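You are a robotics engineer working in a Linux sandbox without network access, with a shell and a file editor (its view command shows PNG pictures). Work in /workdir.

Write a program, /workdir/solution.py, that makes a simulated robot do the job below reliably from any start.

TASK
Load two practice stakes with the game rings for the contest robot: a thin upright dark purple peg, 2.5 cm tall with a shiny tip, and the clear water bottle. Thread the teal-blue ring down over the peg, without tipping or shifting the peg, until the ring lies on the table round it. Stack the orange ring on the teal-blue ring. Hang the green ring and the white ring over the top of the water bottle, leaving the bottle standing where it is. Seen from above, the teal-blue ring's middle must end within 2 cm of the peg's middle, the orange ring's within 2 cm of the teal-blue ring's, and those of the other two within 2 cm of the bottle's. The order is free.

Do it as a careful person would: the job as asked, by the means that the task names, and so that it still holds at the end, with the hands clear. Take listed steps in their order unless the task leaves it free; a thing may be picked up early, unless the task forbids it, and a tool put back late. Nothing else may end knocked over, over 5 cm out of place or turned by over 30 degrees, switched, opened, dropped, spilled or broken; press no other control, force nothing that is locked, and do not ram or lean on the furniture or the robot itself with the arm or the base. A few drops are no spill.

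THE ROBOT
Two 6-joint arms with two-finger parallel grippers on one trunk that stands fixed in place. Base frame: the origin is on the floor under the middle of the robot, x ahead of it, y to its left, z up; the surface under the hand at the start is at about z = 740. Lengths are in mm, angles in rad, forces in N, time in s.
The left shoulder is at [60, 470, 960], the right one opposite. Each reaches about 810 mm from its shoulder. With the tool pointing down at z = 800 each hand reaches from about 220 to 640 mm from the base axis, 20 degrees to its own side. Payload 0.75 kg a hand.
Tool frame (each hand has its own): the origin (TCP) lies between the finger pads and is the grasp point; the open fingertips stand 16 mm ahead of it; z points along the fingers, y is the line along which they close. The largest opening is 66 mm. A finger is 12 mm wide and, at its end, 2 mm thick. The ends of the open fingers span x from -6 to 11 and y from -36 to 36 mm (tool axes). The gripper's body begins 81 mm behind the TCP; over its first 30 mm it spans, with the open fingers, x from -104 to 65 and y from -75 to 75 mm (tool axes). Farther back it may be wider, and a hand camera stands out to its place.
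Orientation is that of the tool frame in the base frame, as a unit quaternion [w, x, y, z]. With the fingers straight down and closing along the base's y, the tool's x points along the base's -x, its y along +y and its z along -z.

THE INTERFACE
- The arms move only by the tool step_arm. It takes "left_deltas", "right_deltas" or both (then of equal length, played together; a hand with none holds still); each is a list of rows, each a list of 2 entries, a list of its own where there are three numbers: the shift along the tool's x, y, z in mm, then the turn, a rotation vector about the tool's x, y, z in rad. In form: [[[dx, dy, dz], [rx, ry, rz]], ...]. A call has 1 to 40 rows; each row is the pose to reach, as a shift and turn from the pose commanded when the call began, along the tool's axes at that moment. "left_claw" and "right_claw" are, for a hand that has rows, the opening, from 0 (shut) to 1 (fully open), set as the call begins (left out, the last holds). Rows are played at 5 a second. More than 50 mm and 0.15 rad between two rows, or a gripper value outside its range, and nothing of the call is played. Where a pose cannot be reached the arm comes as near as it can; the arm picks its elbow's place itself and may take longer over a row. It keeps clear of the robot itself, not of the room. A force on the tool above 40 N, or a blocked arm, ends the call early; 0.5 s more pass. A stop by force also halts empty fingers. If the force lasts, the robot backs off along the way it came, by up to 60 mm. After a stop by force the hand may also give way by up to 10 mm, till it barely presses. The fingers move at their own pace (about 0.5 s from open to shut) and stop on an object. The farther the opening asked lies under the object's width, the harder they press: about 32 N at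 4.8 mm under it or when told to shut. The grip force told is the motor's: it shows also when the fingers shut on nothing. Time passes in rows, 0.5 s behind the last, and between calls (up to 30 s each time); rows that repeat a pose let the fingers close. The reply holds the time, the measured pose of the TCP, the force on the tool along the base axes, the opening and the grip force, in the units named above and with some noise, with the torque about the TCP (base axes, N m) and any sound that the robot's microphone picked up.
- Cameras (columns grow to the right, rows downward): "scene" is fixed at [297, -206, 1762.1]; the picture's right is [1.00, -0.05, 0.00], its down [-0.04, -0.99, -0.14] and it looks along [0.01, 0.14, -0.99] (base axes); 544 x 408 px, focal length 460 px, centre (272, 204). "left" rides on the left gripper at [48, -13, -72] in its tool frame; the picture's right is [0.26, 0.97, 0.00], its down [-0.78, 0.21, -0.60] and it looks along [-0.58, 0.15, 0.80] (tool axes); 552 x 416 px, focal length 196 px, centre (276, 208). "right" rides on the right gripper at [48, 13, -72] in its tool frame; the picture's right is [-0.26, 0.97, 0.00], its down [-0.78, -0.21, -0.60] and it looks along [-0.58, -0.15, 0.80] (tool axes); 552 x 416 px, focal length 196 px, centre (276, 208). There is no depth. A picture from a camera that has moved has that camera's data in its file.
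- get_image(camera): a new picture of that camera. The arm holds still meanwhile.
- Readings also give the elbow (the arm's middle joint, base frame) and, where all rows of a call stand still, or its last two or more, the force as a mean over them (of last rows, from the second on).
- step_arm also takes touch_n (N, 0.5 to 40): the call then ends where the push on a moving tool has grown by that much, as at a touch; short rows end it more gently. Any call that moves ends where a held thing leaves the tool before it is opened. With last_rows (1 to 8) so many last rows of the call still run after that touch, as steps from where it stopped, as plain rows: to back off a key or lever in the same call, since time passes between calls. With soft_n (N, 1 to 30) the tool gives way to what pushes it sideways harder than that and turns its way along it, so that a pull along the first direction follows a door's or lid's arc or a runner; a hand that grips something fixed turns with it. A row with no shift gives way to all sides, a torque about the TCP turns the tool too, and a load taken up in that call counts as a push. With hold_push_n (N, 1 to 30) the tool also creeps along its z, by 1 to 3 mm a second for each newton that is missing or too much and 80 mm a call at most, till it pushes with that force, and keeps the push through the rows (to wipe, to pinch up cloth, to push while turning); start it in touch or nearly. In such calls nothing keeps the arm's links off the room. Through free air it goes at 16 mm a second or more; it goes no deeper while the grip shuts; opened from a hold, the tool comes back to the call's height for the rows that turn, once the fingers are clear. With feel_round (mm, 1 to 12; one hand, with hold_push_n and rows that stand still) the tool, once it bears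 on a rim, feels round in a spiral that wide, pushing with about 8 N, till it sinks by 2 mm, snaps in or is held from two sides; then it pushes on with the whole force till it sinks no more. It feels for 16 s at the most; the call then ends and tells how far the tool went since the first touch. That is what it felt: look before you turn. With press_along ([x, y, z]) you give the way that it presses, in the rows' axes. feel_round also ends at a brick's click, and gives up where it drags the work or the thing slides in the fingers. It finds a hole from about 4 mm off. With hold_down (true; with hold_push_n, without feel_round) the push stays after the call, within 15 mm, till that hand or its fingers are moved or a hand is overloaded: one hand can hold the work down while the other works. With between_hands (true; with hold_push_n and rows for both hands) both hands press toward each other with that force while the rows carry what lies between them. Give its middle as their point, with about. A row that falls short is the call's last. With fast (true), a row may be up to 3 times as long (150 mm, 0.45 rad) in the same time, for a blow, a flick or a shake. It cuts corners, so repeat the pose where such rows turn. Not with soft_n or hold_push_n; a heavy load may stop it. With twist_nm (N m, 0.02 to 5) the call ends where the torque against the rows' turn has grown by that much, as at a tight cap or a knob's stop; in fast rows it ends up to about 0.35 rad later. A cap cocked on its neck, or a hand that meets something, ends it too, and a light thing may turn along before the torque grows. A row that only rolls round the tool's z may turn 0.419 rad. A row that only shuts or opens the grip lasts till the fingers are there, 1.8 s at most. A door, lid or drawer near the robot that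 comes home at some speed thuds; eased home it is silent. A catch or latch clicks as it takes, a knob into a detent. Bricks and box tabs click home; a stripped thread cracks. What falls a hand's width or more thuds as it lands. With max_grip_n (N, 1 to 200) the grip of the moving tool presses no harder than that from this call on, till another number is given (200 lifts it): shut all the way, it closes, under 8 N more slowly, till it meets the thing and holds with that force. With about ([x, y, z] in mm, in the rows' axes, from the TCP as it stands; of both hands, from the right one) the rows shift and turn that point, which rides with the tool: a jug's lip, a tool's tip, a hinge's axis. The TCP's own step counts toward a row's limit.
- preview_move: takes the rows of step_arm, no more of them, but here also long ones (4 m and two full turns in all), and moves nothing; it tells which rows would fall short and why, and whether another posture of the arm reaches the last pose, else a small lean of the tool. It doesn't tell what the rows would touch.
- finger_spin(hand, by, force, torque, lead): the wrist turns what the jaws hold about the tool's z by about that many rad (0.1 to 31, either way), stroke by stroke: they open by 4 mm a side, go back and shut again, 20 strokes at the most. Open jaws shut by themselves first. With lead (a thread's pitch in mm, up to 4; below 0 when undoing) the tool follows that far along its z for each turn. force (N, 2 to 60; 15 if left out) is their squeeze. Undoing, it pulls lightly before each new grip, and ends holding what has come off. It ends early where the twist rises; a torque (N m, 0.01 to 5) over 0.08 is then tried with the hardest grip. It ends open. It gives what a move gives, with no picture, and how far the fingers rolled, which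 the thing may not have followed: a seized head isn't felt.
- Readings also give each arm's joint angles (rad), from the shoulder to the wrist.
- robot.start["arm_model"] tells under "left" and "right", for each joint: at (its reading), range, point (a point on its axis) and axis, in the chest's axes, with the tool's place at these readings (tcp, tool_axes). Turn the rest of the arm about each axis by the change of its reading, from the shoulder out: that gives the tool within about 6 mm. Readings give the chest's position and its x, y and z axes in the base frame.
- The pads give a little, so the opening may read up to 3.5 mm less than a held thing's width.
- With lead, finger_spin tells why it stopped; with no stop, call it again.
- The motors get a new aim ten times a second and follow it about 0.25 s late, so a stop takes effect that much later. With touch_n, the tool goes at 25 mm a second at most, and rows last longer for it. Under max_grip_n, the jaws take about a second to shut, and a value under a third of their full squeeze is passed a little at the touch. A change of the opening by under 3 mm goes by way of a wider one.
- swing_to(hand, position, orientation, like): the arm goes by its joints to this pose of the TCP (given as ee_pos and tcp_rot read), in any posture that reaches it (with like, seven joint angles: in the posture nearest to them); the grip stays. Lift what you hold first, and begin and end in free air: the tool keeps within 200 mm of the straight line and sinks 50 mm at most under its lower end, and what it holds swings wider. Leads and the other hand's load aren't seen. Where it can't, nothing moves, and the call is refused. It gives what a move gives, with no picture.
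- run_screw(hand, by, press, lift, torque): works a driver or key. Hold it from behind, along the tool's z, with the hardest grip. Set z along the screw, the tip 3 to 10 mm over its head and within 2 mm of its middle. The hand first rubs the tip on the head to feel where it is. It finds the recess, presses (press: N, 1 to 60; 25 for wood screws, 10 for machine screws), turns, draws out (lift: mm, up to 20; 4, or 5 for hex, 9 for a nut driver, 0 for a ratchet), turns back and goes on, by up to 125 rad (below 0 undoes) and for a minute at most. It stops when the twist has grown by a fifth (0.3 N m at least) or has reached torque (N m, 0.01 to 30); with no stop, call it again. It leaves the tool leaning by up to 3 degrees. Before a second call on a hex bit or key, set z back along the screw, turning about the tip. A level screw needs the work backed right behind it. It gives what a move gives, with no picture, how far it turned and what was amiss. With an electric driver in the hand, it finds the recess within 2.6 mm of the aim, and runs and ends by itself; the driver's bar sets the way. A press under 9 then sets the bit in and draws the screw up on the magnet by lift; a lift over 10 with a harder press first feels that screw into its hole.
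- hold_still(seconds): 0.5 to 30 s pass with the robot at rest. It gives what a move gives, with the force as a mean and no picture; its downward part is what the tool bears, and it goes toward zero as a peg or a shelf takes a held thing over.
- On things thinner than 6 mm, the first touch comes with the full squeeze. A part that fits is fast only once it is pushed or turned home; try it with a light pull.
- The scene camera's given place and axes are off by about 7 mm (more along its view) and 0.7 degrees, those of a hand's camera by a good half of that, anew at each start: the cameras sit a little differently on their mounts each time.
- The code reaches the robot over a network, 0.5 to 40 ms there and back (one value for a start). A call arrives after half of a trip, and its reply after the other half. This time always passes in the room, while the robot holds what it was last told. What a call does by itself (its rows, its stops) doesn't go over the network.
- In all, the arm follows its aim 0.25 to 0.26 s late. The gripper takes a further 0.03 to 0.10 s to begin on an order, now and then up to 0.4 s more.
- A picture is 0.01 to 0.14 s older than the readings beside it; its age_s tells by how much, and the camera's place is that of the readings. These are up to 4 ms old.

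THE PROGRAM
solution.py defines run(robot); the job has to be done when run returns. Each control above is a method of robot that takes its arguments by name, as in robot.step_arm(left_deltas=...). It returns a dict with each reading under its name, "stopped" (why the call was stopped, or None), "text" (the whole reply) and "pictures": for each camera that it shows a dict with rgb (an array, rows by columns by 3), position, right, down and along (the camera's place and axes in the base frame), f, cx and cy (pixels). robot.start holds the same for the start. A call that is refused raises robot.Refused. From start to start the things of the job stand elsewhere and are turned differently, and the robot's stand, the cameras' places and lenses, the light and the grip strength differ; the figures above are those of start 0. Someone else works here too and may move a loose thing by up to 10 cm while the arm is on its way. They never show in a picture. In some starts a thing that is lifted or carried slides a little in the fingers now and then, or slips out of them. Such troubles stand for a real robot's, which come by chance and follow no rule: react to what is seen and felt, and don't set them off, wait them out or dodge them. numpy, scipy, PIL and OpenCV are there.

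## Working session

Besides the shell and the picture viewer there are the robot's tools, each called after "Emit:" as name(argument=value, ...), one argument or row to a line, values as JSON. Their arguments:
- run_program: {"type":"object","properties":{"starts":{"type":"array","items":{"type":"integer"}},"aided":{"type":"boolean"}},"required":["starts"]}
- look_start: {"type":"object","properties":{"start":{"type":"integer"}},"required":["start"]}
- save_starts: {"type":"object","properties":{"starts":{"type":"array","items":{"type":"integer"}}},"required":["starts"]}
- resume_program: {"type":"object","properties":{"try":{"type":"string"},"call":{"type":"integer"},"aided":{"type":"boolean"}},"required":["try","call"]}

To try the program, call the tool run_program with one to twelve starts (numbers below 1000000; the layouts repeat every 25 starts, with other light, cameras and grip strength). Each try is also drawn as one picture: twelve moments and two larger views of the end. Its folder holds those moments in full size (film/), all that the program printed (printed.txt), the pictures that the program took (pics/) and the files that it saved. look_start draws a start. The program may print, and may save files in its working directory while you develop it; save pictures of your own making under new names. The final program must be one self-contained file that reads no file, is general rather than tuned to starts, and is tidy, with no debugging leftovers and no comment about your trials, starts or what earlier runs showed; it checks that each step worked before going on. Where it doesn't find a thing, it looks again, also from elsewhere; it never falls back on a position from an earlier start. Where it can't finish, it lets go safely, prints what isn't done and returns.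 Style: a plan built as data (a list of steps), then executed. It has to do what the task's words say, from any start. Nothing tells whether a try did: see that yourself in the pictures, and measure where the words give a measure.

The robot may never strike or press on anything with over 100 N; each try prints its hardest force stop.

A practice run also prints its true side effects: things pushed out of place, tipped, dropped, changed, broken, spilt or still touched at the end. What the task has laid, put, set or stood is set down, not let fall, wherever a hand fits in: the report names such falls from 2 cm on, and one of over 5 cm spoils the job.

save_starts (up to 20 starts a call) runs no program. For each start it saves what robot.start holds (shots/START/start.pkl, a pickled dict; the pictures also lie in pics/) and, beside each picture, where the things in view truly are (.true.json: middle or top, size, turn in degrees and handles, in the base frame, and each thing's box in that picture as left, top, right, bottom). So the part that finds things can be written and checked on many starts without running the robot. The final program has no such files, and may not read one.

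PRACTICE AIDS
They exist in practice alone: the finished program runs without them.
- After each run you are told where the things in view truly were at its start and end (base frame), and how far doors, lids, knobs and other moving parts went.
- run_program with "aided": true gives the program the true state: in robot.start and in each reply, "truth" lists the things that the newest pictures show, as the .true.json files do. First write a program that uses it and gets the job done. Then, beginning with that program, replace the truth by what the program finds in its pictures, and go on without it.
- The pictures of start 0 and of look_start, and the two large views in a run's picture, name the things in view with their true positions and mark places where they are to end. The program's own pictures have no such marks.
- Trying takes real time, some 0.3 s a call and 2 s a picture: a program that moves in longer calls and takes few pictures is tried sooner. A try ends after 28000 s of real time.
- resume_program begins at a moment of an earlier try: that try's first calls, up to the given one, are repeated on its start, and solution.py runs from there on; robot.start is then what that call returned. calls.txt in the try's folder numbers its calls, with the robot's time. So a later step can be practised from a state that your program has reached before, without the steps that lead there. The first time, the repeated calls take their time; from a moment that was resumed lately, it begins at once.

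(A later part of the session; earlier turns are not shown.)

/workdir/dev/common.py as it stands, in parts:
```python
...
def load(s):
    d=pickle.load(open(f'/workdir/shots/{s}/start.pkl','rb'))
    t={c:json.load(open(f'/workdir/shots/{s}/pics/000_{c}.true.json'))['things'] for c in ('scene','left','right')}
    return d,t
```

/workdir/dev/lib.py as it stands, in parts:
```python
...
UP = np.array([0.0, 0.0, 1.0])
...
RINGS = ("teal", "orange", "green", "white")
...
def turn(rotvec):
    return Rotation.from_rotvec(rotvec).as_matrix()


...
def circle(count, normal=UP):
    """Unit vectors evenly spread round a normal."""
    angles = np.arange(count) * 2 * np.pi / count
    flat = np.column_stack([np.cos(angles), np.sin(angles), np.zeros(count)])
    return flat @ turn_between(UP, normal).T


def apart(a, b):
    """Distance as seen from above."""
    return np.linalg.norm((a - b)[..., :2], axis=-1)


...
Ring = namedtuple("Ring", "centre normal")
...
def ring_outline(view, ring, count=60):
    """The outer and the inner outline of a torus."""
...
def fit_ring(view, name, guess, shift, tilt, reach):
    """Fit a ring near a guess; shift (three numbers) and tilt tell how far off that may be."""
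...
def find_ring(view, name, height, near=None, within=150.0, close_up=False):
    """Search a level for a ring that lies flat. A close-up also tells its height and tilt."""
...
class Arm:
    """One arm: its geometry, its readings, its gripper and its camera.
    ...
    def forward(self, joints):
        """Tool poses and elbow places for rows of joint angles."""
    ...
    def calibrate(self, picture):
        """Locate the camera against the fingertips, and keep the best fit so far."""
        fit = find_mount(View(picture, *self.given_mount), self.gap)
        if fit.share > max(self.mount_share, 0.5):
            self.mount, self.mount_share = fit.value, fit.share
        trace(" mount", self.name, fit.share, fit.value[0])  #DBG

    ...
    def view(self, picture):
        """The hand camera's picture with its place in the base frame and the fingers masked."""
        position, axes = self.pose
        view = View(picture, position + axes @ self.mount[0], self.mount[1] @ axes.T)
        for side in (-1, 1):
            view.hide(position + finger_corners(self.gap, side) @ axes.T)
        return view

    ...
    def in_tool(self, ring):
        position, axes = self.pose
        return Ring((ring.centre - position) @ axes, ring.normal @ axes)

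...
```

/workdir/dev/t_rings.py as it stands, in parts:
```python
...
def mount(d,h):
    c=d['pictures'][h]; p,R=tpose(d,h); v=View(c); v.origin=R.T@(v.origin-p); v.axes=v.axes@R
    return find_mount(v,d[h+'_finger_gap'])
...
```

```bash
cd /workdir/dev; cat p4_job.py; cat dbg.py; cat common.py; cat t_rings.py; tail -60 ../solution.py
```

```text
# ------------------------------------------------------------------------------ the job

Step = namedtuple("Step", "ring stake below")
PICK_GAP = 42.0
PARKED = np.array([0.0, -0.45, 1.75, 0.0, 1.8, 0.0])
PEG_TABLE = None


class Job:
    def __init__(self, robot):
        self.robot = robot
        readings = dict(robot.start)
        self.arms = [Arm(robot, name, readings) for name in ("left", "right")]
        self.room = Room()

    def travel(self, arm, pose, ignore=()):
        joints, room = arm.inverse(pose)
        if room[0] <= 0:
            raise Trouble("reach")
        arm.follow(self.room.route(arm, joints[0], ignore))
        trace(" travel", arm.name, pose.position, "err", arm.pose.position - pose.position, arm.joints * 10)  #DBG

    def see_held(self, arm, name, view):
        fit = fit_ring(view, name, arm.in_base(arm.held), (8, 8, 8), 0.2, 6.0)
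        arm.held = arm.in_tool(fit.value)
        trace(" held", fit.share, fit.count, arm.held.centre, arm.held.normal * 57.3, "true", true_of(name), "est", fit.value.centre, fit.value.normal[:2] * 57.3, "gap", arm.gap)  #DBG
        return fit

    def do(self, arm, name, stake, rest, tip):
        room = self.room
        grip = arm.make_grip(0.35, tip)
        heading = HEADINGS[room.pick_costs(arm, grip, name).argmin()]
        centre = room.places[name]
        arm.set_gap(PICK_GAP)
        self.travel(arm, raised(arm.pose_for(grip, centre, heading), 70, 40))
        for k, back in enumerate((40, 40, 6, 0, None)):
            picture = arm.snap()
            if k == 0:
                arm.calibrate(picture)
            view = arm.view(picture)
            fit = find_ring(view, name, centre[2], centre, close_up=True) if k < 2 else fit_ring(view, name, Ring(centre, UP), (8, 8, 8), 0.05, 5.0)
            centre = (arm.level(fit.value) if k < 2 else fit.value).centre
            trace(" see", name, fit.share, fit.count, centre, fit.value.normal[:2] * 57.3, "true", true_of(name), "twist", Rotation.from_matrix(arm.twist).as_rotvec() * 57.3, "in tool", arm.in_tool(fit.value).centre - grip.centre)  #DBG
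            if back is not None:
                arm.move(raised(arm.pose_for(grip, centre, heading), back=back), 8)
        arm.set_gap(0)
        arm.held = grip
        room.forget(name)
        self.see_held(arm, name, arm.view(arm.snap()))
        arm.move(raised(arm.pose, 70))
        self.see_held(arm, name, arm.view(arm.snap()))
        target = room.places[stake]
        top = target + (PEG_HEIGHT * UP if stake == "peg" else 0)
        heading = HEADINGS[room.place_costs(arm, arm.held, top + rest * UP, 90, [stake] + list(RINGS)).argmin()]
        pose = arm.pose_for(arm.held, top, heading)
        offset = (top - pose.position - pose.axes @ arm.mount[0]) * [1, 1, 0] * 0.9
        self.travel(arm, arm.pose_for(arm.held, top + offset + 80 * UP, heading))
        for k, (aside, up) in enumerate([(1, 35), (0, 30), (0, 22), (0, 5), (0, (5 + rest) / 2), (0, rest), (None, None)]):
            view = arm.view(arm.snap())
            self.see_held(arm, name, view)
            if stake == "bottle":
                fit = find_lid(view, top[2], top, close_up=True) if k < 2 else None
                top = top if fit is None else fit.value
                trace(" lid", None if fit is None else (fit.share, fit.count), top, true_of("bottle"))  #DBG
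            elif k < 2:
                found = find_pegs(view, centre[2] - TUBE_RADIUS, top)
                if name == "teal":
                    top = found[0][1] + PEG_HEIGHT * UP
                else:
                    top = find_ring(view, "teal", centre[2], top, close_up=True).value.centre + 12.3 * UP
                trace(" peg", found[:2], top, true_of("peg"))  #DBG
            if aside is not None:
                arm.move(arm.pose_for(arm.held, top + aside * offset + up * UP, heading), 8, 2.0)
        self.robot.get_image(camera="scene")
        arm.set_gap(32)
        arm.held = None
        arm.snap()
        trace(" released", true_of(name), true_of(stake))  #DBG
        arm.move(raised(arm.pose, back=30), 6)
        arm.move(raised(arm.pose, up=70))
        arm.snap()
        trace(" left", true_of(name), true_of(stake))  #DBG
        room.places[name] = top + rest * UP


def run(robot):
    job = Job(robot)
    truth = robot.start["truth"]
    job.room.places = {n: np.array(t["centre"]) for n, t in zip(RINGS, [t for t in truth if t["name"] == "game ring"])}
    job.room.places["peg"] = np.array([t for t in truth if t["name"][:4] == "step"][0]["centre"]) - 12 * UP
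    job.room.places["bottle"] = np.array([t for t in truth if t["name"] == "lid"][0]["centre"]) + 6 * UP
    left, right = job.arms
    right.follow(job.room.route(right, PARKED))
    job.do(left, "teal", "peg", -12, 0.0)
    job.do(left, "orange", "peg", 13.5, 0.25)
    left.follow(job.room.route(left, PARKED))
    job.do(right, "green", "bottle", -28, 0.0)
    job.do(right, "white", "bottle", -5, 0.25)
    right.follow(job.room.route(right, PARKED))


import pickle
np.set_printoptions(precision=1, suppress=True, linewidth=220)
LOG = []


def trace(*a):
    print(f"[{len(LOG)}]", *[round(float(x), 2) if isinstance(x, (float, np.floating)) else x for x in a])


def true_of(name):
    for kind, kw, r in reversed(LOG):
        if r.get("truth"):
            rings = [t for t in r["truth"] if t["name"] == "game ring"]
            if name in RINGS:
                return (np.array(rings[RINGS.index(name)]["centre"]), rings[RINGS.index(name)]["tilt"]) if len(rings) == 4 else [(t["centre"], t["tilt"]) for t in rings]
            t = [t for t in r["truth"] if t["name"][:3] == {"peg": "ste", "bottle": "lid"}[name]]
            return (np.array(t[0]["centre"]), t[0]["tilt"]) if t else None


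class Recorder:
    def __init__(self, robot):
        self.r, self.start, self.Refused = robot, robot.start, robot.Refused

    def __getattr__(self, k):
        def call(**kw):
            r = getattr(self.r, k)(**kw)
            LOG.append((k, kw, r))
            return r
        return call


if "run" in globals():
    _run = run

    def run(robot):
        try:
            _run(Recorder(robot))
        finally:
            pickle.dump((robot.start, LOG), open("log.pkl", "wb"))
import pickle, json, numpy as np, cv2
def load(s):
    d=pickle.load(open(f'/workdir/shots/{s}/start.pkl','rb'))
    t={c:json.load(open(f'/workdir/shots/{s}/pics/000_{c}.true.json'))['things'] for c in ('scene','left','right')}
    return d,t
import sys,time; sys.path.insert(0,'/workdir/dev')
from common import *
import lib; from lib import *
np.set_printoptions(precision=1,suppress=True,linewidth=200)
def tpose(r,h):
    q=r[h+'_tcp_rot']; return np.array(r[h+'_ee_pos']),Rotation.from_quat([*q[1:],q[0]]).as_matrix()
def mount(d,h):
    c=d['pictures'][h]; p,R=tpose(d,h); v=View(c); v.origin=R.T@(v.origin-p); v.axes=v.axes@R
    return find_mount(v,d[h+'_finger_gap'])
def hview(pic,r,h,m):
    p,R=tpose(r,h); v=View(pic,p+R@m[0],m[1]@R.T)
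    for s in(-1,1): v.hide(finger_corners(r[h+'_finger_gap'],s)@R.T+p)
    return v
if __name__=='__main__':
  t0=time.time(); sh=[]; ES=[]
  for s in range(40):
    d,t=load(s); line=f'{s}'
    true={n:np.array(x['centre']) for n,x in zip(RINGS,[x for x in t['scene'] if x['name']=='game ring'])}
    for c in('scene','left','right'):
        if c=='scene': v=View(d['pictures'][c])
        else: m=mount(d,c); sh.append(m.share); v=hview(d['pictures'][c],d,c,m.value)
        line+=f' | {c[0]}'
        for n in RINGS:
            f=find_ring(v,n,753,close_up=c!='scene')
            if f is None: line+='    -   '
            else:
                e=f.value.centre-true[n]; line+=f' {np.linalg.norm(e[:2]):3.0f}/{f.share:.1f}'
                if c!='scene': ES.append((np.linalg.norm(f.value.centre-v.origin)/np.linalg.norm(true[n]-v.origin),RINGS.index(n)))
    print(line)
  print(time.time()-t0,np.sort(sh)[:8]*100); ES=np.array(ES)
  for i in range(4): print(RINGS[i],np.percentile(ES[ES[:,1]==i,0],[10,50,90])*100)
    rng=np.random.default_rng(0)
    readings=dict(robot.start); arms=[Arm(robot,n,readings) for n in('left','right')]; room=Room()
    truth = robot.start["truth"]
    room.places = {n: np.array(t["centre"]) for n, t in zip(RINGS, [t for t in truth if t["name"] == "game ring"])}
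    room.places["bottle"] = np.array([t for t in truth if t["name"] == "lid"][0]["centre"]) + 6 * UP
    PARKED = np.array([0.0, -0.45, 1.75, 0.0, 1.8, 0.0])
    arms[1].follow(room.route(arms[1],PARKED))
    for arm,names in zip(arms,(['teal','orange','white'],['white','green'])):
        for name in names:
            n=0
            while n<(5 if arm.name=='left' else 7):
                grip=arm.make_grip(rng.uniform(.1,.45),rng.uniform(-.2,.4))
                pose=raised(arm.pose_for(grip,room.places[name],rng.uniform(-3.14,3.14)),rng.choice([50,120,230]),20)
                q,r=arm.inverse(pose)
                if r[0]<.1 or room.clearance(arm,q)[0]<40 or abs(q[0,3])>1: continue
                try: arm.follow(room.route(arm,q[0]))
                except Trouble as e: print(e); continue
                arm.snap(); n+=1
        arm.follow(room.route(arm,PARKED))


import pickle
np.set_printoptions(precision=1, suppress=True, linewidth=220)
LOG = []


def trace(*a):
    print(f"[{len(LOG)}]", *[round(float(x), 2) if isinstance(x, (float, np.floating)) else x for x in a])


def true_of(name):
    for kind, kw, r in reversed(LOG):
        if r.get("truth"):
            rings = [t for t in r["truth"] if t["name"] == "game ring"]
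            if name in RINGS:
                return (np.array(rings[RINGS.index(name)]["centre"]), rings[RINGS.index(name)]["tilt"]) if len(rings) == 4 else [(t["centre"], t["tilt"]) for t in rings]
            t = [t for t in r["truth"] if t["name"][:3] == {"peg": "ste", "bottle": "lid"}[name]]
            return (np.array(t[0]["centre"]), t[0]["tilt"]) if t else None


class Recorder:
    def __init__(self, robot):
        self.r, self.start, self.Refused = robot, robot.start, robot.Refused

    def __getattr__(self, k):
        def call(**kw):
            r = getattr(self.r, k)(**kw)
            LOG.append((k, kw, r))
            return r
        return call


if "run" in globals():
    _run = run

    def run(robot):
        try:
            _run(Recorder(robot))
        finally:
            pickle.dump((robot.start, LOG), open("log.pkl", "wb"))
```

```bash
cd /workdir/dev; cat > t_err.py <<'EOF'
import sys,pickle; sys.path.insert(0,'/workdir/dev')
import numpy as np
import lib; from lib import *
from scipy.optimize import least_squares
class Fake:
    def __init__(s,start): s.start=start
def gather(run):
    start,LOG=pickle.load(open(f'/workdir/runs/{run}/log.pkl','rb'))
    rd=dict(start); arms={n:Arm(Fake(start),n,rd) for n in('left','right')}
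    shots=[]; prev={n:None for n in arms}; dirs={n:np.zeros(6) for n in arms}
    for k,kw,r in LOG:
        if k=='get_image':
            if kw['camera']=='scene': continue
            a=arms[kw['camera']]; a.calibrate(r['pictures'][a.name]) if a.gap>60 else None
            shots.append((a.name,dict(rd),r['pictures'][a.name],r['truth']))
        else: rd.update(r)
    T=start['truth']; rings={n:np.array(t['centre']) for n,t in zip(RINGS,[t for t in T if t['name']=='game ring'])}
    obs={'left':[],'right':[]}
    shots=[(n,dict(start),start['pictures'][n],T) for n in arms]+shots
    for n,r,pic,tr in shots:
        a=arms[n]; a.readings=r; v=a.view(pic)
        for name,c in rings.items():
            f=find_ring(v,name,753,c,90,close_up=True)
            if f is None: continue
            f=fit_ring(v,name,f.value,(40,40,40),0.3,4.0)
            t=a.in_tool(f.value)
            obs[n].append(dict(q=a.joints,name=name,c=t.centre,n=t.normal,true=c,share=f.share,count=f.count,spread=f.spread,dist=np.linalg.norm(f.value.centre-v.origin),jr=np.array(r[n+'_joint angles']),est=f.value))
    return arms,obs
if __name__=='__main__':
    lib.trace=lambda *a:None
    out={}
    for run in sys.argv[1:]:
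        arms,obs=gather(run)
        for n in arms:
            print(run,n,arms[n].mount_share,arms[n].mount[0])
            for o in obs[n]: print(f"  {o['name']:7}",np.degrees(o['q']).round(0),f"d{o['dist']:.0f} s{o['share']:.2f} n{o['count']}",o['est'].centre-o['true'],np.degrees(o['est'].normal[:2]),o['spread'][:3],np.degrees(o['spread'][3:5]))
        for a in arms.values(): a.robot=None; a.readings=None
        pickle.dump((arms,obs),open(f'obs_{run}.pkl','wb'))
EOF
python t_err.py 006_start7 006_start11
```

```text
006_start7 left 1.0 [ 47.8 -10.2 -71.5]
  teal    [-40.   3.  83.   0.  95. -39.] d448 s0.97 n116 [32.7 34.4 24.8] [ -7.9 -11.8] [2.7 1.7 4.9] [3.1 3. ]
  orange  [-40.   3.  83.   0.  95. -39.] d403 s1.00 n120 [30.6 50.6 -4.1] [-5.6 -8.8] [0.3 0.5 2.6] [3.6 3.5]
  white   [-40.   3.  83.   0.  95. -39.] d515 s0.93 n71 [ 15.7  54.6 -44.1] [-4.4 -7.6] [ 0.9  6.3 10.4] [1.7 1.7]
  teal    [-31.  16. 125.  44.  18. 164.] d166 s1.00 n116 [  3.4 -14.4   4.3] [-2.7 -5.6] [0.2 0.2 0.5] [0.9 0.9]
  teal    [-24.  55.  47.   7.  98.  90.] d162 s0.80 n94 [ 8.  13.4  6. ] [-2.9 -6.9] [0.2 0.2 0.6] [0.7 0.7]
  teal    [-25.  54.  49.   3.  97. 113.] d159 s0.79 n88 [ 7.8 13.1  5.7] [-2.2 -6.4] [0.2 0.2 0.6] [0.7 0.6]
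  teal    [-28.  50.  45.  18. 105.  73.] d225 s0.98 n118 [10.9 17.8 11.1] [-1.5 -7.3] [0.2 0.3 1. ] [1.9 1.9]
  white   [-28.  50.  45.  18. 105.  73.] d442 s0.56 n44 [24.2 96.9 11.4] [-0.9 -1.6] [5.5 7.7 5.4] [1.  0.9]
  teal    [-36.  12.  86.  22.  75. 164.] d332 s1.00 n120 [23.  27.5 21.7] [ 0.7 -6.5] [0.3 0.5 2.1] [3.  2.9]
  orange  [-36.  12.  86.  22.  75. 164.] d415 s1.00 n83 [ 13.8  48.6 -14.1] [-0.6 -7.9] [5.7 1.5 9.2] [2.8 2.1]
  white   [-36.  12.  86.  22.  75. 164.] d502 s0.85 n61 [  2.6  57.9 -28. ] [6.  5.9] [2.7 4.1 5.4] [2.3 1.8]
  orange  [ -62.  -13.  138.    6.   39. -164.] d232 s1.00 n113 [17.1  4.3  4.6] [-4.6 -5.8] [0.2 0.3 1. ] [2.3 2.5]
  orange  [-53.  23. 106.   3.  64.  76.] d158 s0.99 n117 [17.5 12.1  1.2] [-3.9 -4.4] [0.1 0.2 0.4] [0.7 0.7]
  teal    [-40. -21. 123. -14.  71. -62.] d458 s0.96 n115 [33.4 16.3 14.8] [-7.4 -6.1] [3.8 1.  4. ] [1.6 1.6]
  orange  [-40. -21. 123. -14.  71. -62.] d350 s1.00 n120 [21.4 39.5 -8. ] [-3.5 -2.4] [0.4 0.4 2.4] [4.5 4.7]
  white   [-40. -21. 123. -14.  71. -62.] d495 s0.80 n69 [ -7.1  42.3 -42.8] [-0.5 -2.1] [1.9 5.6 7.2] [1.8 1.3]
  teal    [-42.   4.  96.  -6.  93.  19.] d412 s0.88 n51 [39.6 20.2 11.6] [-6.5 -9.6] [ 7.6  3.3 11. ] [3.  4.7]
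  orange  [-42.   4.  96.  -6.  93.  19.] d338 s1.00 n120 [25.6 39.3 -3.2] [-6.3 -5.6] [0.3 0.3 2. ] [3.3 3.2]
  white   [-42.   4.  96.  -6.  93.  19.] d508 s0.76 n83 [ -3.3  28.5 -45.3] [4.  8.4] [0.5 5.2 5.9] [2.3 2.3]
  teal    [-27. -10. 115. -27.  83. -14.] d424 s0.99 n107 [16.5 18.6  4.7] [-5.  -5.4] [3.4 0.6 4.4] [1.7 1.6]
  orange  [-27. -10. 115. -27.  83. -14.] d353 s1.00 n116 [  7.   44.8 -15.2] [-4.7 -5.5] [0.4 0.3 2.5] [3.7 3.7]
  green   [-60.  62.  36. -13.  79.  -1.] d355 s0.77 n57 [-12.5 -12.9 -29.9] [-6.9 -7.6] [1.6 4.4 2.5] [0.8 0.9]
  white   [-60.  62.  36. -13.  79.  -1.] d165 s0.91 n109 [  3.6  11.4 -17.9] [-6.4 -5.3] [0.1 0.2 0.5] [0.6 0.6]
  orange  [ -71.   30.   82.    0.   41. -136.] d378 s0.98 n97 [41.2  4.7 16.8] [-7.7 -6.1] [0.6 2.3 1.6] [0.8 0.8]
  white   [ -71.   30.   82.    0.   41. -136.] d243 s1.00 n120 [ 6.8  3.1 -4.4] [-6.1 -3.1] [0.3 0.3 1.2] [2. 2.]
  orange  [ -75.   23.   73.   13.   53. -151.] d453 s0.99 n119 [50.1 10.4 22.6] [-7.9 -4.6] [0.8 2.8 2.8] [1.1 1.1]
  green   [ -75.   23.   73.   13.   53. -151.] d466 s0.98 n118 [16.6 -2.7 -1.2] [-8.9 -2.7] [2.3 2.2 3.4] [1.2 1.1]
  white   [ -75.   23.   73.   13.   53. -151.] d349 s1.00 n120 [28.9  9.2  3.8] [-5.2 -3.2] [0.7 0.3 2.6] [3.2 3. ]
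  white   [-56.  48.  66. -33.  62. -44.] d184 s0.95 n114 [ -8.2  13.6 -22. ] [-5.8 -4.7] [0.2 0.2 0.7] [1.  0.9]
  orange  [-64.  34.  51.  -6.  79. -62.] d427 s1.00 n69 [46.7 22.9 13.1] [-7.5 -6.2] [1.5 4.2 5.5] [2.4 1.6]
  green   [-64.  34.  51.  -6.  79. -62.] d495 s0.95 n57 [ 26.6   3.6 -31.8] [-5.2 -3.5] [ 5.9  9.2 13.3] [4.1 2.9]
  white   [-64.  34.  51.  -6.  79. -62.] d353 s1.00 n120 [ 31.3  22.2 -12.4] [-5.4 -2.7] [0.5 0.3 2.4] [3.2 3.1]
006_start7 right 1.0 [ 47.8  11.1 -73.8]
  orange  [ 61.  19.  61.   0. 101.  61.] d493 s1.00 n62 [-16.5  -2.6  -6.2] [-0.2 -1.2] [ 1.   6.9 10.3] [2.6 1.9]
  white   [ 61.  19.  61.   0. 101.  61.] d401 s1.00 n120 [-3.3 -4.1  1.1] [3.6 2.6] [0.4 0.4 3. ] [3.3 3.4]
  white   [  72.   24.   90.  -17.   73. -160.] d234 s0.96 n115 [-2.  -6.8  0.2] [1.  2.2] [0.2 0.3 1. ] [1.4 1.3]
  orange  [  77.    9.   94.  -28.   71. -142.] d434 s1.00 n120 [-10.5 -14.7 -10.5] [0.7 1.8] [0.2 1.5 2. ] [0.7 0.7]
  white   [  77.    9.   94.  -28.   71. -142.] d346 s0.98 n118 [ -1.6 -12.1   0.8] [2.8 2.7] [0.4 0.4 2.5] [3.4 3.4]
  teal    [44. 17. 79. 18. 91.  6.] d668 s0.98 n48 [ -0.8  56.9 -22. ] [ 2.7 -8.6] [ 9.8 23.1 16.7] [5.  3.8]
  green   [44. 17. 79. 18. 91.  6.] d385 s0.95 n104 [ 4.   7.2 -0.5] [ 0.4 -1.2] [0.9 1.1 2.5] [1.2 1.3]
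  white   [44. 17. 79. 18. 91.  6.] d341 s1.00 n120 [-3.4  1.1  1.8] [ 2.1 -1.3] [0.3 0.4 2.2] [3.6 3.4]
  white   [ 58.  50.  58.  -6.  95. -49.] d168 s0.93 n99 [-1.  -3.6  3.1] [1.8 0.7] [0.2 0.2 0.6] [1.1 1.2]
  teal    [ 50.  31.  56.   7. 108. -19.] d605 s0.96 n115 [-17.   26.5  -9.7] [ 0.9 -4.2] [2.3 7.  5.2] [1.4 1.2]
  orange  [ 50.  31.  56.   7. 108. -19.] d530 s1.00 n63 [-23.6  25.4 -18.2] [ 1.2 -5.4] [ 2.7 16.2 15.4] [3.4 2.5]
  green   [ 50.  31.  56.   7. 108. -19.] d390 s1.00 n120 [ 1.7  6.  -0.6] [ 1.2 -1.2] [0.6 1.  2. ] [0.9 0.9]
  white   [ 50.  31.  56.   7. 108. -19.] d339 s0.98 n118 [-5.6 -1.3  3.6] [-2.5 -0.7] [0.3 0.3 2.2] [3.2 3. ]
  teal    [ 49.  29.  59.   9. 104. -31.] d595 s0.97 n116 [-19.7  18.8  -2.4] [ 1.4 -3.9] [1.9 6.6 4.8] [1.3 1.2]
  orange  [ 49.  29.  59.   9. 104. -31.] d503 s0.98 n118 [-20.    2.4   3.2] [ 1.4 -2.1] [1.3 4.3 3.9] [1.2 1.2]
  green   [ 49.  29.  59.   9. 104. -31.] d384 s1.00 n51 [ 3.2  5.4 -2.9] [ 1.2 -0.8] [2.2 2.5 7.5] [2.5 3.5]
  white   [ 49.  29.  59.   9. 104. -31.] d337 s0.99 n119 [-4.9 -1.1  3.2] [-2.  -0.2] [0.4 0.3 2.2] [3.1 2.7]
  teal    [47. 10. 87. 12. 79.  5.] d681 s0.98 n56 [  3.5  57.8 -30.5] [-1.6 -5.9] [11.  23.7 16.8] [3.9 2.9]
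  green   [47. 10. 87. 12. 79.  5.] d386 s0.96 n115 [3.9 4.6 1. ] [ 0.3 -0.7] [0.8 0.8 1.9] [1. 1.]
  white   [47. 10. 87. 12. 79.  5.] d337 s0.99 n119 [-3.1 -1.7  1.8] [ 1.6 -0.8] [0.3 0.3 2. ] [3.1 2.8]
  green   [  43.   10.  112.  -29.   58. -156.] d238 s0.97 n117 [-3.6 -5.8  1.2] [2.1 1.9] [0.2 0.3 1.1] [1.4 1.3]
  white   [  43.   10.  112.  -29.   58. -156.] d284 s0.92 n54 [ -6.8 -10.7   0.8] [1.4 1.2] [1.3 1.  2.3] [1.2 1.2]
  green   [ 12.  12.  85.  13.  86. -36.] d333 s1.00 n120 [-2.5  3.1  3.5] [ 3.2 -1.4] [0.3 0.4 1.9] [2.7 2.5]
  white   [ 12.  12.  85.  13.  86. -36.] d448 s0.99 n119 [-10.1  -2.9   7.6] [ 0.3 -1.4] [1.  1.8 2.2] [0.8 0.9]
  green   [ 19.  38.  67.   2. 100. -58.] d236 s0.98 n118 [-3.4  2.   3.9] [ 2.9 -2. ] [0.3 0.2 1.2] [1.7 1.6]
  green   [  44.    9.   93.  -28.   81. -133.] d346 s1.00 n120 [-9.1 -6.2  2.9] [3.6 0.4] [0.4 0.5 2.6] [3.4 3.5]
  green   [11.  8. 90. 13. 89. 22.] d338 s1.00 n120 [-3.2  3.6  4.9] [ 3.6 -2.5] [0.3 0.4 2.2] [3.9 4.2]
  green   [  9.  12. 128.  39.  37.  44.] d168 s1.00 n105 [0.4 1.2 2.6] [-0.9 -0.2] [0.2 0.2 0.5] [1.1 1. ]
  green   [ 32. -10. 113. -13.  64. 118.] d334 s1.00 n120 [-5.9 -4.3  1. ] [0.8 1.7] [0.4 0.3 2. ] [2.6 2.5]
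006_start11 left 1.0 [ 52.7 -13.9 -76.1]
  teal    [-49.  -0.  77.  -0. 103. -49.] d500 s0.93 n111 [19.9 20.8 13.8] [-3.6 -1.1] [2.6 1.6 5.6] [2.8 2.8]
  orange  [-49.  -0.  77.  -0. 103. -49.] d463 s1.00 n120 [19.9 21.5  6.3] [ 0.2 -5. ] [0.5 0.9 3.7] [3.8 3.9]
  green   [-49.  -0.  77.  -0. 103. -49.] d626 s0.97 n117 [ 24.4  21.2 -24.8] [-3.3 -1.8] [1.1 3.8 4.6] [1.2 1.1]
  white   [-49.  -0.  77.  -0. 103. -49.] d482 s0.99 n119 [22.1 23.2 -9.4] [-2.2 -2.7] [0.4 1.1 3.8] [2.3 2.2]
  teal    [-41.  11. 132.  54.  20. 146.] d174 s0.98 n111 [ 4.3 -5.4  4.3] [-1.8 -2.3] [0.2 0.2 0.6] [1. 1.]
  orange  [-41.  11. 132.  54.  20. 146.] d202 s1.00 n55 [ 5.1  3.7 -0.9] [-1.2 -3. ] [1.7 1.8 3.5] [1.4 2.2]
  teal    [-29.  45.  67.   5.  89.  84.] d169 s0.94 n110 [5.6 7.4 4.7] [-1.9 -3.5] [0.2 0.2 0.6] [0.8 0.8]
  teal    [-29.  31.  57.  11. 108.  52.] d335 s0.96 n115 [ 7.1 16.6  8.8] [-1.5 -6.5] [0.3 0.3 2.4] [4.  3.6]
  orange  [-29.  31.  57.  11. 108.  52.] d385 s1.00 n120 [ 8.5 17.7  2.9] [-1.9 -3.6] [1.2 0.2 2.3] [1.1 1.1]
  teal    [-29.  45.  68.   2.  89. 109.] d167 s0.87 n104 [5.2 7.9 4.2] [-1.2 -3. ] [0.3 0.2 0.7] [0.7 0.7]
  teal    [-22.  31.  77.  -3.  84.  59.] d234 s0.87 n104 [ 2.5 12.7 -0.7] [-3.9  0.1] [0.2 0.3 1.4] [2.  1.9]
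  orange  [-22.  31.  77.  -3.  84.  59.] d303 s1.00 n88 [ 2.2 17.1 -2.1] [ 0.3 -3.4] [1.6 0.5 2. ] [0.8 0.7]
  teal    [-45.  17. 103.  11.  84.  51.] d258 s0.96 n98 [11.   4.5  8.6] [-2.3 -3. ] [0.7 0.2 1.4] [1.1 1.1]
  orange  [-45.  17. 103.  11.  84.  51.] d237 s1.00 n120 [12.  10.6  4.4] [-2.1 -3.2] [0.2 0.3 1.1] [2.2 2.1]
  white   [-45.  17. 103.  11.  84.  51.] d346 s0.76 n91 [ 2.3 16.  -3.6] [4.  3.8] [0.6 2.2 2.3] [1.1 1. ]
  teal    [-65. -10. 113.  22.  82. 135.] d388 s0.97 n58 [25.4  9.5 10. ] [-2.8 -3.8] [2.7 2.  7.6] [5.3 3.8]
  orange  [-65. -10. 113.  22.  82. 135.] d342 s1.00 n120 [22.  10.  11.6] [-3.5 -2.9] [0.3 0.4 2.1] [3.4 3.5]
  white   [-65. -10. 113.  22.  82. 135.] d387 s0.98 n118 [18.4 13.3 -1.7] [-3.2 -3.2] [0.2 0.9 1.9] [0.9 0.8]
  teal    [ -46.  -21.  146.   -2.   40. -143.] d308 s0.90 n108 [7.5 1.3 3.5] [-2.4 -3.7] [1.1 0.3 1.3] [0.7 0.6]
  orange  [ -46.  -21.  146.   -2.   40. -143.] d238 s1.00 n114 [6.4 8.  1.9] [-0.9 -3.6] [0.2 0.3 1.1] [2.2 2.4]
  orange  [-44.  18. 115.   5.  60.  83.] d165 s0.98 n113 [8.  6.8 2.7] [-0.9 -2.9] [0.1 0.2 0.5] [0.9 0.8]
  white   [-44.  18. 115.   5.  60.  83.] d322 s0.71 n75 [ -9.   -2.  -12.2] [2.6 5.7] [1.3 3.2 2.1] [1.  0.9]
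  teal    [-23. -25. 125. -15.  76. -46.] d408 s0.97 n110 [ 4.9 17.5 -3.3] [-2.4 -2.4] [2.4 0.4 3.9] [1.8 1.9]
  orange  [-23. -25. 125. -15.  76. -46.] d351 s1.00 n120 [ 3.4 22.7 -4.6] [-2.3 -1.8] [0.4 0.4 2.3] [4.6 4.7]
  white   [-23. -25. 125. -15.  76. -46.] d446 s0.82 n59 [ -2.6  25.7 -18.9] [2.4 0.6] [ 1.9  6.8 10.3] [2.9 2.1]
  teal    [-57.  38.  46.  -9. 108.   2.] d422 s0.98 n97 [15.6 11.4 17.3] [-3.8 -2.8] [1.  1.4 2. ] [0.9 0.8]
  green   [-57.  38.  46.  -9. 108.   2.] d460 s0.97 n116 [ 14.6   8.9 -17.8] [-2.  -0.2] [0.9 3.4 4.3] [1.5 1.4]
  white   [-57.  38.  46.  -9. 108.   2.] d342 s0.97 n116 [15.6 13.5 -4.8] [-0.2 -1.2] [0.4 0.3 2.3] [4.8 4.6]
  orange  [-50.  12.  87. -27.  76. -38.] d396 s1.00 n91 [16.4 15.5  6.4] [-2.6 -3.6] [0.3 2.4 4.1] [1.3 1.6]
  white   [-50.  12.  87. -27.  76. -38.] d360 s1.00 n120 [10.4 17.6 -9.8] [-0.7 -2.3] [0.4 0.4 2.8] [3.8 3.7]
  teal    [-58.  20.  74.  -7.  84. -22.] d435 s0.99 n119 [20.5 11.8 15.3] [-4.4 -3.5] [1.7 1.7 2.6] [1.1 1. ]
  orange  [-58.  20.  74.  -7.  84. -22.] d389 s1.00 n101 [19.4 13.   8.1] [-3.4 -3.4] [0.4 1.1 1.8] [0.9 0.9]
  white   [-58.  20.  74.  -7.  84. -22.] d340 s0.99 n119 [16.5 13.9 -4.1] [-1.  -1.6] [0.3 0.3 2.2] [3.3 3.1]
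  orange  [-52.  18.  77. -22.  86. -41.] d404 s1.00 n103 [17.5 15.8  7.4] [-2.8 -3.7] [0.4 1.7 2.7] [1.2 1.2]
  white   [-52.  18.  77. -22.  86. -41.] d357 s0.97 n117 [12.9 17.4 -8.4] [ 1.3 -2.1] [0.4 0.4 2.6] [3.9 4. ]
  white   [-55.  32.  90. -17.  55.  12.] d170 s0.99 n119 [ 2.   7.5 -5.7] [-1.7 -2.9] [0.1 0.2 0.5] [0.7 0.6]
006_start11 right 1.0 [ 51.9  13.5 -74.3]
  orange  [ 63.  33.  39.  -0. 109.  63.] d510 s0.98 n118 [36.7 -2.7 -8.5] [-4.4  1.3] [0.5 2.  2.8] [0.9 0.9]
  green   [ 63.  33.  39.  -0. 109.  63.] d455 s1.00 n120 [15.4 -4.8  8. ] [-5.1  2.1] [1.  2.  3.8] [1.9 1.9]
  white   [ 63.  33.  39.  -0. 109.  63.] d405 s1.00 n120 [26.4 -1.7 -2.9] [-0.4  0.8] [0.4 0.4 2.7] [4.3 4.4]
  teal    [ 70.  16.  81.  -5.  67. 100.] d499 s0.97 n116 [19.8  9.  10.2] [-5.4 -0.7] [2.4 2.7 2.9] [0.9 0.9]
  white   [ 70.  16.  81.  -5.  67. 100.] d329 s1.00 n120 [16.5  5.6  4.9] [-2.6 -0.3] [0.4 0.3 1.9] [2.5 2.6]
  white   [  82.   28.   87.  -28.   52. -156.] d229 s1.00 n120 [ 1.8 17.4 10.2] [-3.1 -0.5] [0.3 0.3 1. ] [1.9 1.9]
  teal    [ 72.  16.  79.  -5.  69. 120.] d525 s0.93 n66 [36.5 21.7 -4.3] [-7.2 -3.6] [8.  7.  9.2] [2.  1.5]
  green   [ 72.  16.  79.  -5.  69. 120.] d436 s0.97 n117 [17.1  3.9  9.6] [-4.4  1.8] [1.8 2.7 3.7] [1.5 1.5]
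  white   [ 72.  16.  79.  -5.  69. 120.] d341 s1.00 n120 [17.4  6.1  6. ] [-2.5  0.6] [0.5 0.3 2.2] [2.8 2.9]
  green   [  84.   19.   80.  -30.   65. -168.] d459 s0.93 n111 [19.1 11.2  2.8] [-5.3  1.6] [2.2 3.4 4.4] [1.4 1.5]
  white   [  84.   19.   80.  -30.   65. -168.] d337 s1.00 n120 [11.8 18.4 13.5] [-3.  -0.3] [0.5 0.3 2.2] [3.1 3.2]
  orange  [59. 24. 67. 16. 82. 44.] d484 s0.99 n84 [ 21.3   0.1 -22.5] [-4.5  0.3] [0.9 7.5 8.7] [1.7 2. ]
  green   [59. 24. 67. 16. 82. 44.] d396 s0.97 n99 [13.3 -5.2  9.3] [-5.   2.4] [0.8 1.5 2.6] [1.4 1.3]
  white   [59. 24. 67. 16. 82. 44.] d350 s0.99 n119 [17.3 -5.7 -5.6] [-1.  3.] [0.4 0.4 2.5] [2.9 2.9]
  orange  [60. 20. 74. 18. 76. 69.] d474 s1.00 n120 [ 19.   -3.3 -17.3] [-4.1  0.9] [0.7 2.6 3.1] [1. 1.]
  white   [60. 20. 74. 18. 76. 69.] d354 s1.00 n120 [16.4 -5.6 -4.6] [-1.1  3.2] [0.4 0.4 2.6] [3.4 3.5]
  white   [56. 31. 95. 33. 41. -5.] d176 s0.98 n118 [-5.2  0.7 -7.5] [-2.7  2.3] [0.1 0.3 0.5] [0.6 0.5]
  teal    [ 26.  18.  79.  21.  99. -52.] d700 s0.96 n100 [  9.3   1.3 -61.5] [-1.9  1.5] [ 1.6 13.5  8.9] [1.6 1.6]
  green   [ 26.  18.  79.  21.  99. -52.] d338 s0.99 n119 [  9.2 -22.8  -7.2] [-1.   4.4] [0.4 0.3 2. ] [2.  1.9]
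  white   [ 26.  18.  79.  21.  99. -52.] d514 s0.85 n102 [ -0.4  -1.5 -56.4] [-0.3 -0.9] [2.1 5.8 6.7] [1.7 2. ]
  teal    [ 31.  15.  82.  11.  96. -35.] d699 s0.99 n119 [ 19.3   4.4 -55.1] [-2.1  0.6] [1.7 9.9 6.8] [1.4 1.4]
  green   [ 31.  15.  82.  11.  96. -35.] d344 s0.99 n119 [ 13.8 -20.   -5.8] [-1.   2.5] [0.4 0.3 2.3] [3.7 3.6]
  green   [ 40.  37.  83.   1.  83. -63.] d176 s1.00 n119 [ 8.2 -3.8 -3.7] [-4.2  3.4] [0.2 0.2 0.7] [0.8 0.8]
  white   [ 40.  37.  83.   1.  83. -63.] d376 s0.59 n71 [-13.6  13.9 -32.5] [ 2. -8.] [1.6 3.  2. ] [1.2 1. ]
  green   [ 29.   5. 137.  36.  23.  -3.] d171 s0.93 n112 [-5.5  1.9 -3.5] [-1.4  2.5] [0.2 0.2 0.5] [0.6 0.6]
  green   [ 21.   6. 119.  31.  55. -28.] d236 s0.99 n119 [ -2.8 -11.4  -9.3] [-0.9  3.3] [0.2 0.3 1. ] [1. 1.]
  white   [ 21.   6. 119.  31.  55. -28.] d429 s0.80 n96 [-14.2   1.6 -38. ] [-0.   0.9] [0.7 3.3 2.4] [0.8 0.8]
  green   [ 53.  -2. 103.  -8.  78. 170.] d332 s1.00 n120 [22.3 -3.9  8.7] [-3.6  2.5] [0.4 0.3 1.9] [3.5 3.4]
  green   [  51.   19.   75.   -8.  101. -126.] d331 s0.97 n117 [23.7 -6.4  6.3] [-3.8  3.5] [0.2 0.5 2.2] [2.8 2.7]
  white   [  51.   19.   75.   -8.  101. -126.] d392 s0.84 n86 [ 27.3 -12.1   0.7] [3.6 2.6] [1.  2.1 3.7] [1.5 1.8]
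```

```bash
cd /workdir/dev; cat > t_err2.py <<'EOF'
import sys,pickle; sys.path.insert(0,'/workdir/dev')
import numpy as np
import lib; from lib import *
from scipy.optimize import least_squares
def model(a,q,x,mode):
    dq=x[:6].copy()
    if 'g' in mode:
        p,el=a.forward(q); 
        r_t=apart(p.position[0],a.shoulder); r_e=apart(el[0],a.shoulder)*np.sign(np.sin(q[1]+a.crank))
        dq[1]+=x[6]*(r_t-400)/400+x[7]*r_e/200
        dq[2]+=x[8]*(np.sin(q[1]+q[2])-.9)
    p,_=a.forward(q+dq); pos,ax=p.position[0],p.axes[0]
    if 'm' in mode: ax=ax@turn(x[9:12]); 
    if 'b' in mode: pos=pos+x[12:15]*100
    return pos,ax
for run in sys.argv[1:]:
    arms,obs=pickle.load(open(f'obs_{run}.pkl','rb'))
    for n,a in arms.items():
        O=[o for o in obs[n] if o['count']>=100 and o['dist']<420 and o['share']>.78 and not(o['name']=='white' and o['share']<.9)]
        for mode in('','m','g','b','gm','gmb'):
            def res(x,raw=False):
                R=[]
                for o in O:
                    pos,ax=model(a,o['q'],x,mode)
                    e=pos+ax@o['c']-o['true']; en=(ax@o['n'])[:2]
                    R.append(np.r_[e,np.degrees(en)] if raw else np.r_[e/(1+o['spread'][:3]+o['dist']/300),en/(0.01+o['spread'][3:5])])
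                return np.array(R) if raw else np.r_[np.ravel(R),x/0.1]
            s=least_squares(res,np.zeros(15),loss='soft_l1'); r=res(s.x,True)
            print(run,n,len(O),f'{mode:4}','rms',np.sqrt((r**2).mean(0)),'max',np.abs(r).max(0),'x',np.degrees(s.x[:12]),s.x[12:]*100)
EOF
python t_err2.py 006_start7 006_start11
```

```text
006_start7 left 14      rms [1.1 1.4 2.6 1.7 1.5] max [2.2 3.3 6.  4.5 3.9] x [ 2.6 -0.8  0.8 -7.7 -1.  -0.5  0.   0.   0.   0.   0.   0. ] [0. 0. 0.]
006_start7 left 14 m    rms [1.2 1.  2.6 1.5 1.5] max [2.  2.3 6.  4.1 4.1] x [ 2.6 -0.8  1.  -7.7 -1.2 -0.1 -0.  -0.   0.   0.1  0.3 -0.1] [0. 0. 0.]
006_start7 left 14 g    rms [1.1 1.1 2.3 1.7 1.5] max [2.  2.7 6.9 4.4 3.9] x [ 2.6 -1.1  0.7 -7.7 -0.9 -0.7 -1.4  0.8  0.1  0.   0.   0. ] [0. 0. 0.]
006_start7 left 14 b    rms [0.8 0.8 2.  1.7 1.6] max [1.5 1.2 5.8 4.  4.4] x [ 2.7 -0.8  0.3 -7.9 -1.1 -0.5 -0.  -0.  -0.  -0.   0.   0. ] [-3.4  4.  -3.3]
006_start7 left 14 gm   rms [1.1 0.9 2.3 1.6 1.5] max [1.9 2.1 6.8 4.2 4.1] x [ 2.6 -1.1  0.8 -7.7 -1.  -0.3 -1.2  0.7  0.1  0.   0.2 -0.3] [0. 0. 0.]
006_start7 left 14 gmb  rms [0.4 0.4 1.8 1.5 1.6] max [0.8 0.8 5.4 4.  4.4] x [ 2.6 -0.4  0.3 -7.9 -1.3 -0.1 -0.7  0.2  0.4  0.1  0.2 -0.1] [-2.8  4.4 -0.6]
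006_start7 right 17      rms [0.7 0.9 1.2 2.  0.9] max [1.3 1.8 2.2 4.  2.4] x [ 0.7  0.2  0.1 -0.9 -0.8  3.   0.   0.   0.   0.   0.   0. ] [0. 0. 0.]
006_start7 right 17 m    rms [0.4 0.8 1.  2.  0.8] max [0.7 1.5 2.  3.8 2.2] x [ 0.5 -0.   0.4 -0.8 -1.1  1.3 -0.  -0.  -0.  -0.   0.3  1.3] [0. 0. 0.]
006_start7 right 17 g    rms [0.6 0.9 1.1 2.  0.9] max [1.5 1.7 2.4 4.1 2.3] x [ 0.7 -0.1  0.3 -1.  -1.   3.  -1.   0.2  0.7  0.   0.   0. ] [0. 0. 0.]
006_start7 right 17 b    rms [0.7 0.7 1.1 1.9 0.8] max [1.1 1.5 2.2 4.2 2.1] x [ 0.4 -0.2 -0.1 -1.  -0.5  2.9 -0.   0.  -0.   0.   0.   0. ] [-2.2  0.5 -3.9]
006_start7 right 17 gm   rms [0.3 0.8 0.9 2.  0.8] max [0.7 1.6 2.1 3.9 2.1] x [ 0.6 -0.1  0.5 -0.8 -1.2  1.3 -1.   0.1  0.5 -0.   0.3  1.3] [0. 0. 0.]
006_start7 right 17 gmb  rms [0.4 0.5 0.9 2.  0.8] max [0.9 1.5 2.  4.  1.9] x [ 0.3 -0.3  0.2 -0.8 -0.8  1.3 -0.1 -0.   0.1 -0.   0.3  1.3] [-2.1  0.7 -3.2]
006_start11 left 21      rms [0.8 1.7 2.3 1.4 1.4] max [1.5 4.8 5.9 3.7 3.4] x [ 1.  -0.1  0.4 -3.6 -0.7  0.5  0.   0.   0.   0.   0.   0. ] [0. 0. 0.]
006_start11 left 21 m    rms [0.9 1.2 2.1 1.5 1.3] max [2.  3.1 5.8 4.1 3.3] x [ 1.2 -0.3  0.6 -3.8 -0.9  0.4  0.   0.   0.  -0.1  0.4  0.4] [0. 0. 0.]
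006_start11 left 21 g    rms [1.  1.5 1.8 1.5 1.3] max [1.7 4.5 5.3 3.7 3.4] x [ 1.1 -0.9  0.7 -3.7 -0.9  0.5 -1.   0.7  0.6  0.   0.   0. ] [0. 0. 0.]
006_start11 left 21 b    rms [0.6 1.1 1.8 1.5 1.3] max [1.9 3.4 5.6 3.5 3.6] x [ 1.   0.  -0.3 -3.6 -0.6  0.5  0.  -0.  -0.   0.   0.   0. ] [-3.7  3.6 -2.2]
006_start11 left 21 gm   rms [0.8 1.  1.6 1.5 1.3] max [1.9 2.6 5.2 4.  3.3] x [ 1.2 -1.   0.8 -3.9 -1.   0.3 -1.1  0.8  0.5 -0.2  0.4  0.3] [0. 0. 0.]
006_start11 left 21 gmb  rms [0.5 0.6 1.5 1.5 1.3] max [1.  2.3 5.4 3.7 3.4] x [ 1.1 -0.5  0.1 -3.8 -0.8  0.3 -0.8  0.5  0.2 -0.2  0.3  0.3] [-2.6  2.6 -1.7]
006_start11 right 15      rms [1.5 0.8 0.9 1.7 0.9] max [2.3 1.8 2.  4.  1.9] x [-2.2 -0.1  0.3  4.7  0.9 -2.9  0.   0.   0.   0.   0.   0. ] [0. 0. 0.]
006_start11 right 15 m    rms [1.4 0.9 0.9 1.7 0.9] max [2.6 2.  2.  4.  1.8] x [-2.2 -0.1  0.2  4.7  1.  -1.5 -0.   0.  -0.   0.1  0.  -1.5] [0. 0. 0.]
006_start11 right 15 g    rms [1.2 0.7 1.  1.6 0.9] max [2.  1.7 2.2 3.8 1.9] x [-2.1 -0.3  0.6  4.5  0.7 -2.9  0.8 -0.1  0.6  0.   0.   0. ] [0. 0. 0.]
006_start11 right 15 b    rms [0.4 0.5 0.8 1.7 0.8] max [0.7 0.8 1.7 3.9 1.9] x [-1.5 -0.4  0.6  4.7  0.8 -2.7 -0.  -0.  -0.   0.  -0.   0. ] [ 5.3 -2.7 -0.9]
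006_start11 right 15 gm   rms [1.1 0.8 0.9 1.6 0.9] max [2.  1.8 2.1 3.9 1.9] x [-2.1 -0.2  0.6  4.6  0.7 -1.5  0.7 -0.2  0.6  0.   0.1 -1.5] [0. 0. 0.]
006_start11 right 15 gmb  rms [0.4 0.3 0.7 1.6 0.8] max [1.  0.7 1.7 3.9 2. ] x [-1.5 -0.9  0.9  4.6  0.7 -1.3  0.4  0.1  0.2 -0.1  0.  -1.3] [ 5.2 -2.6 -2.4]
```

```bash
cd /workdir/dev; cat > t_teal.py <<'EOF'
import sys,pickle; sys.path.insert(0,'/workdir/dev')
import numpy as np
import lib; from lib import *
from t_err import Fake
lib.trace=lambda *a:None
ims=[]
for run,want in (('006_start7',(1,2)),('006_start11',(1,4)),('005_start7',(1,3))):
    start,LOG=pickle.load(open(f'/workdir/runs/{run}/log.pkl','rb'))
    rd=dict(start); a=Arm(Fake(start),'left',rd); i=0
    for k,kw,r in LOG:
        if k!='get_image': rd.update(r); continue
        if kw['camera']!='left': continue
        if i==0: a.calibrate(r['pictures']['left'])
        if i in want:
            pic=r['pictures']['left']; v=a.view(pic); c=np.array([t for t in start['truth'] if t['name']=='game ring'][0]['centre'])
            f=find_ring(v,'teal',753,c,90,close_up=True) or fit_ring(v,'teal',Ring(c,UP),(30,30,30),.2,9)
            px,nn,us=ring_outline(v,f.value)
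            lo=np.clip(px.min(0).astype(int)-12,0,None); hi=px.max(0).astype(int)+12
            im=pic['rgb'][lo[1]:hi[1],lo[0]:hi[0]]; s=520/max(im.shape[:2])
            im=cv2.resize(im,None,fx=s,fy=s,interpolation=cv2.INTER_CUBIC)
            for p in px[us]: cv2.circle(im,tuple(((p-lo+.5)*s).astype(int).tolist()),1,(255,0,0),-1)
            can=np.zeros((520,520,3),np.uint8); can[:im.shape[0],:im.shape[1]]=im[:520,:520]; ims.append(can); print(run,i,f.share,f.count)
        i+=1
cv2.imwrite('h.png',np.vstack([np.hstack(ims[:3]),np.hstack(ims[3:6])])[...,::-1])
EOF
python t_teal.py
```

```text
006_start7 1 0.7966101694915254 94
006_start7 2 0.7767857142857143 87
006_start11 1 0.9145299145299145 107
006_start11 4 0.8416666666666667 101
005_start7 1 0.7446808510638298 70
005_start7 3 0.5697674418604651 49
```

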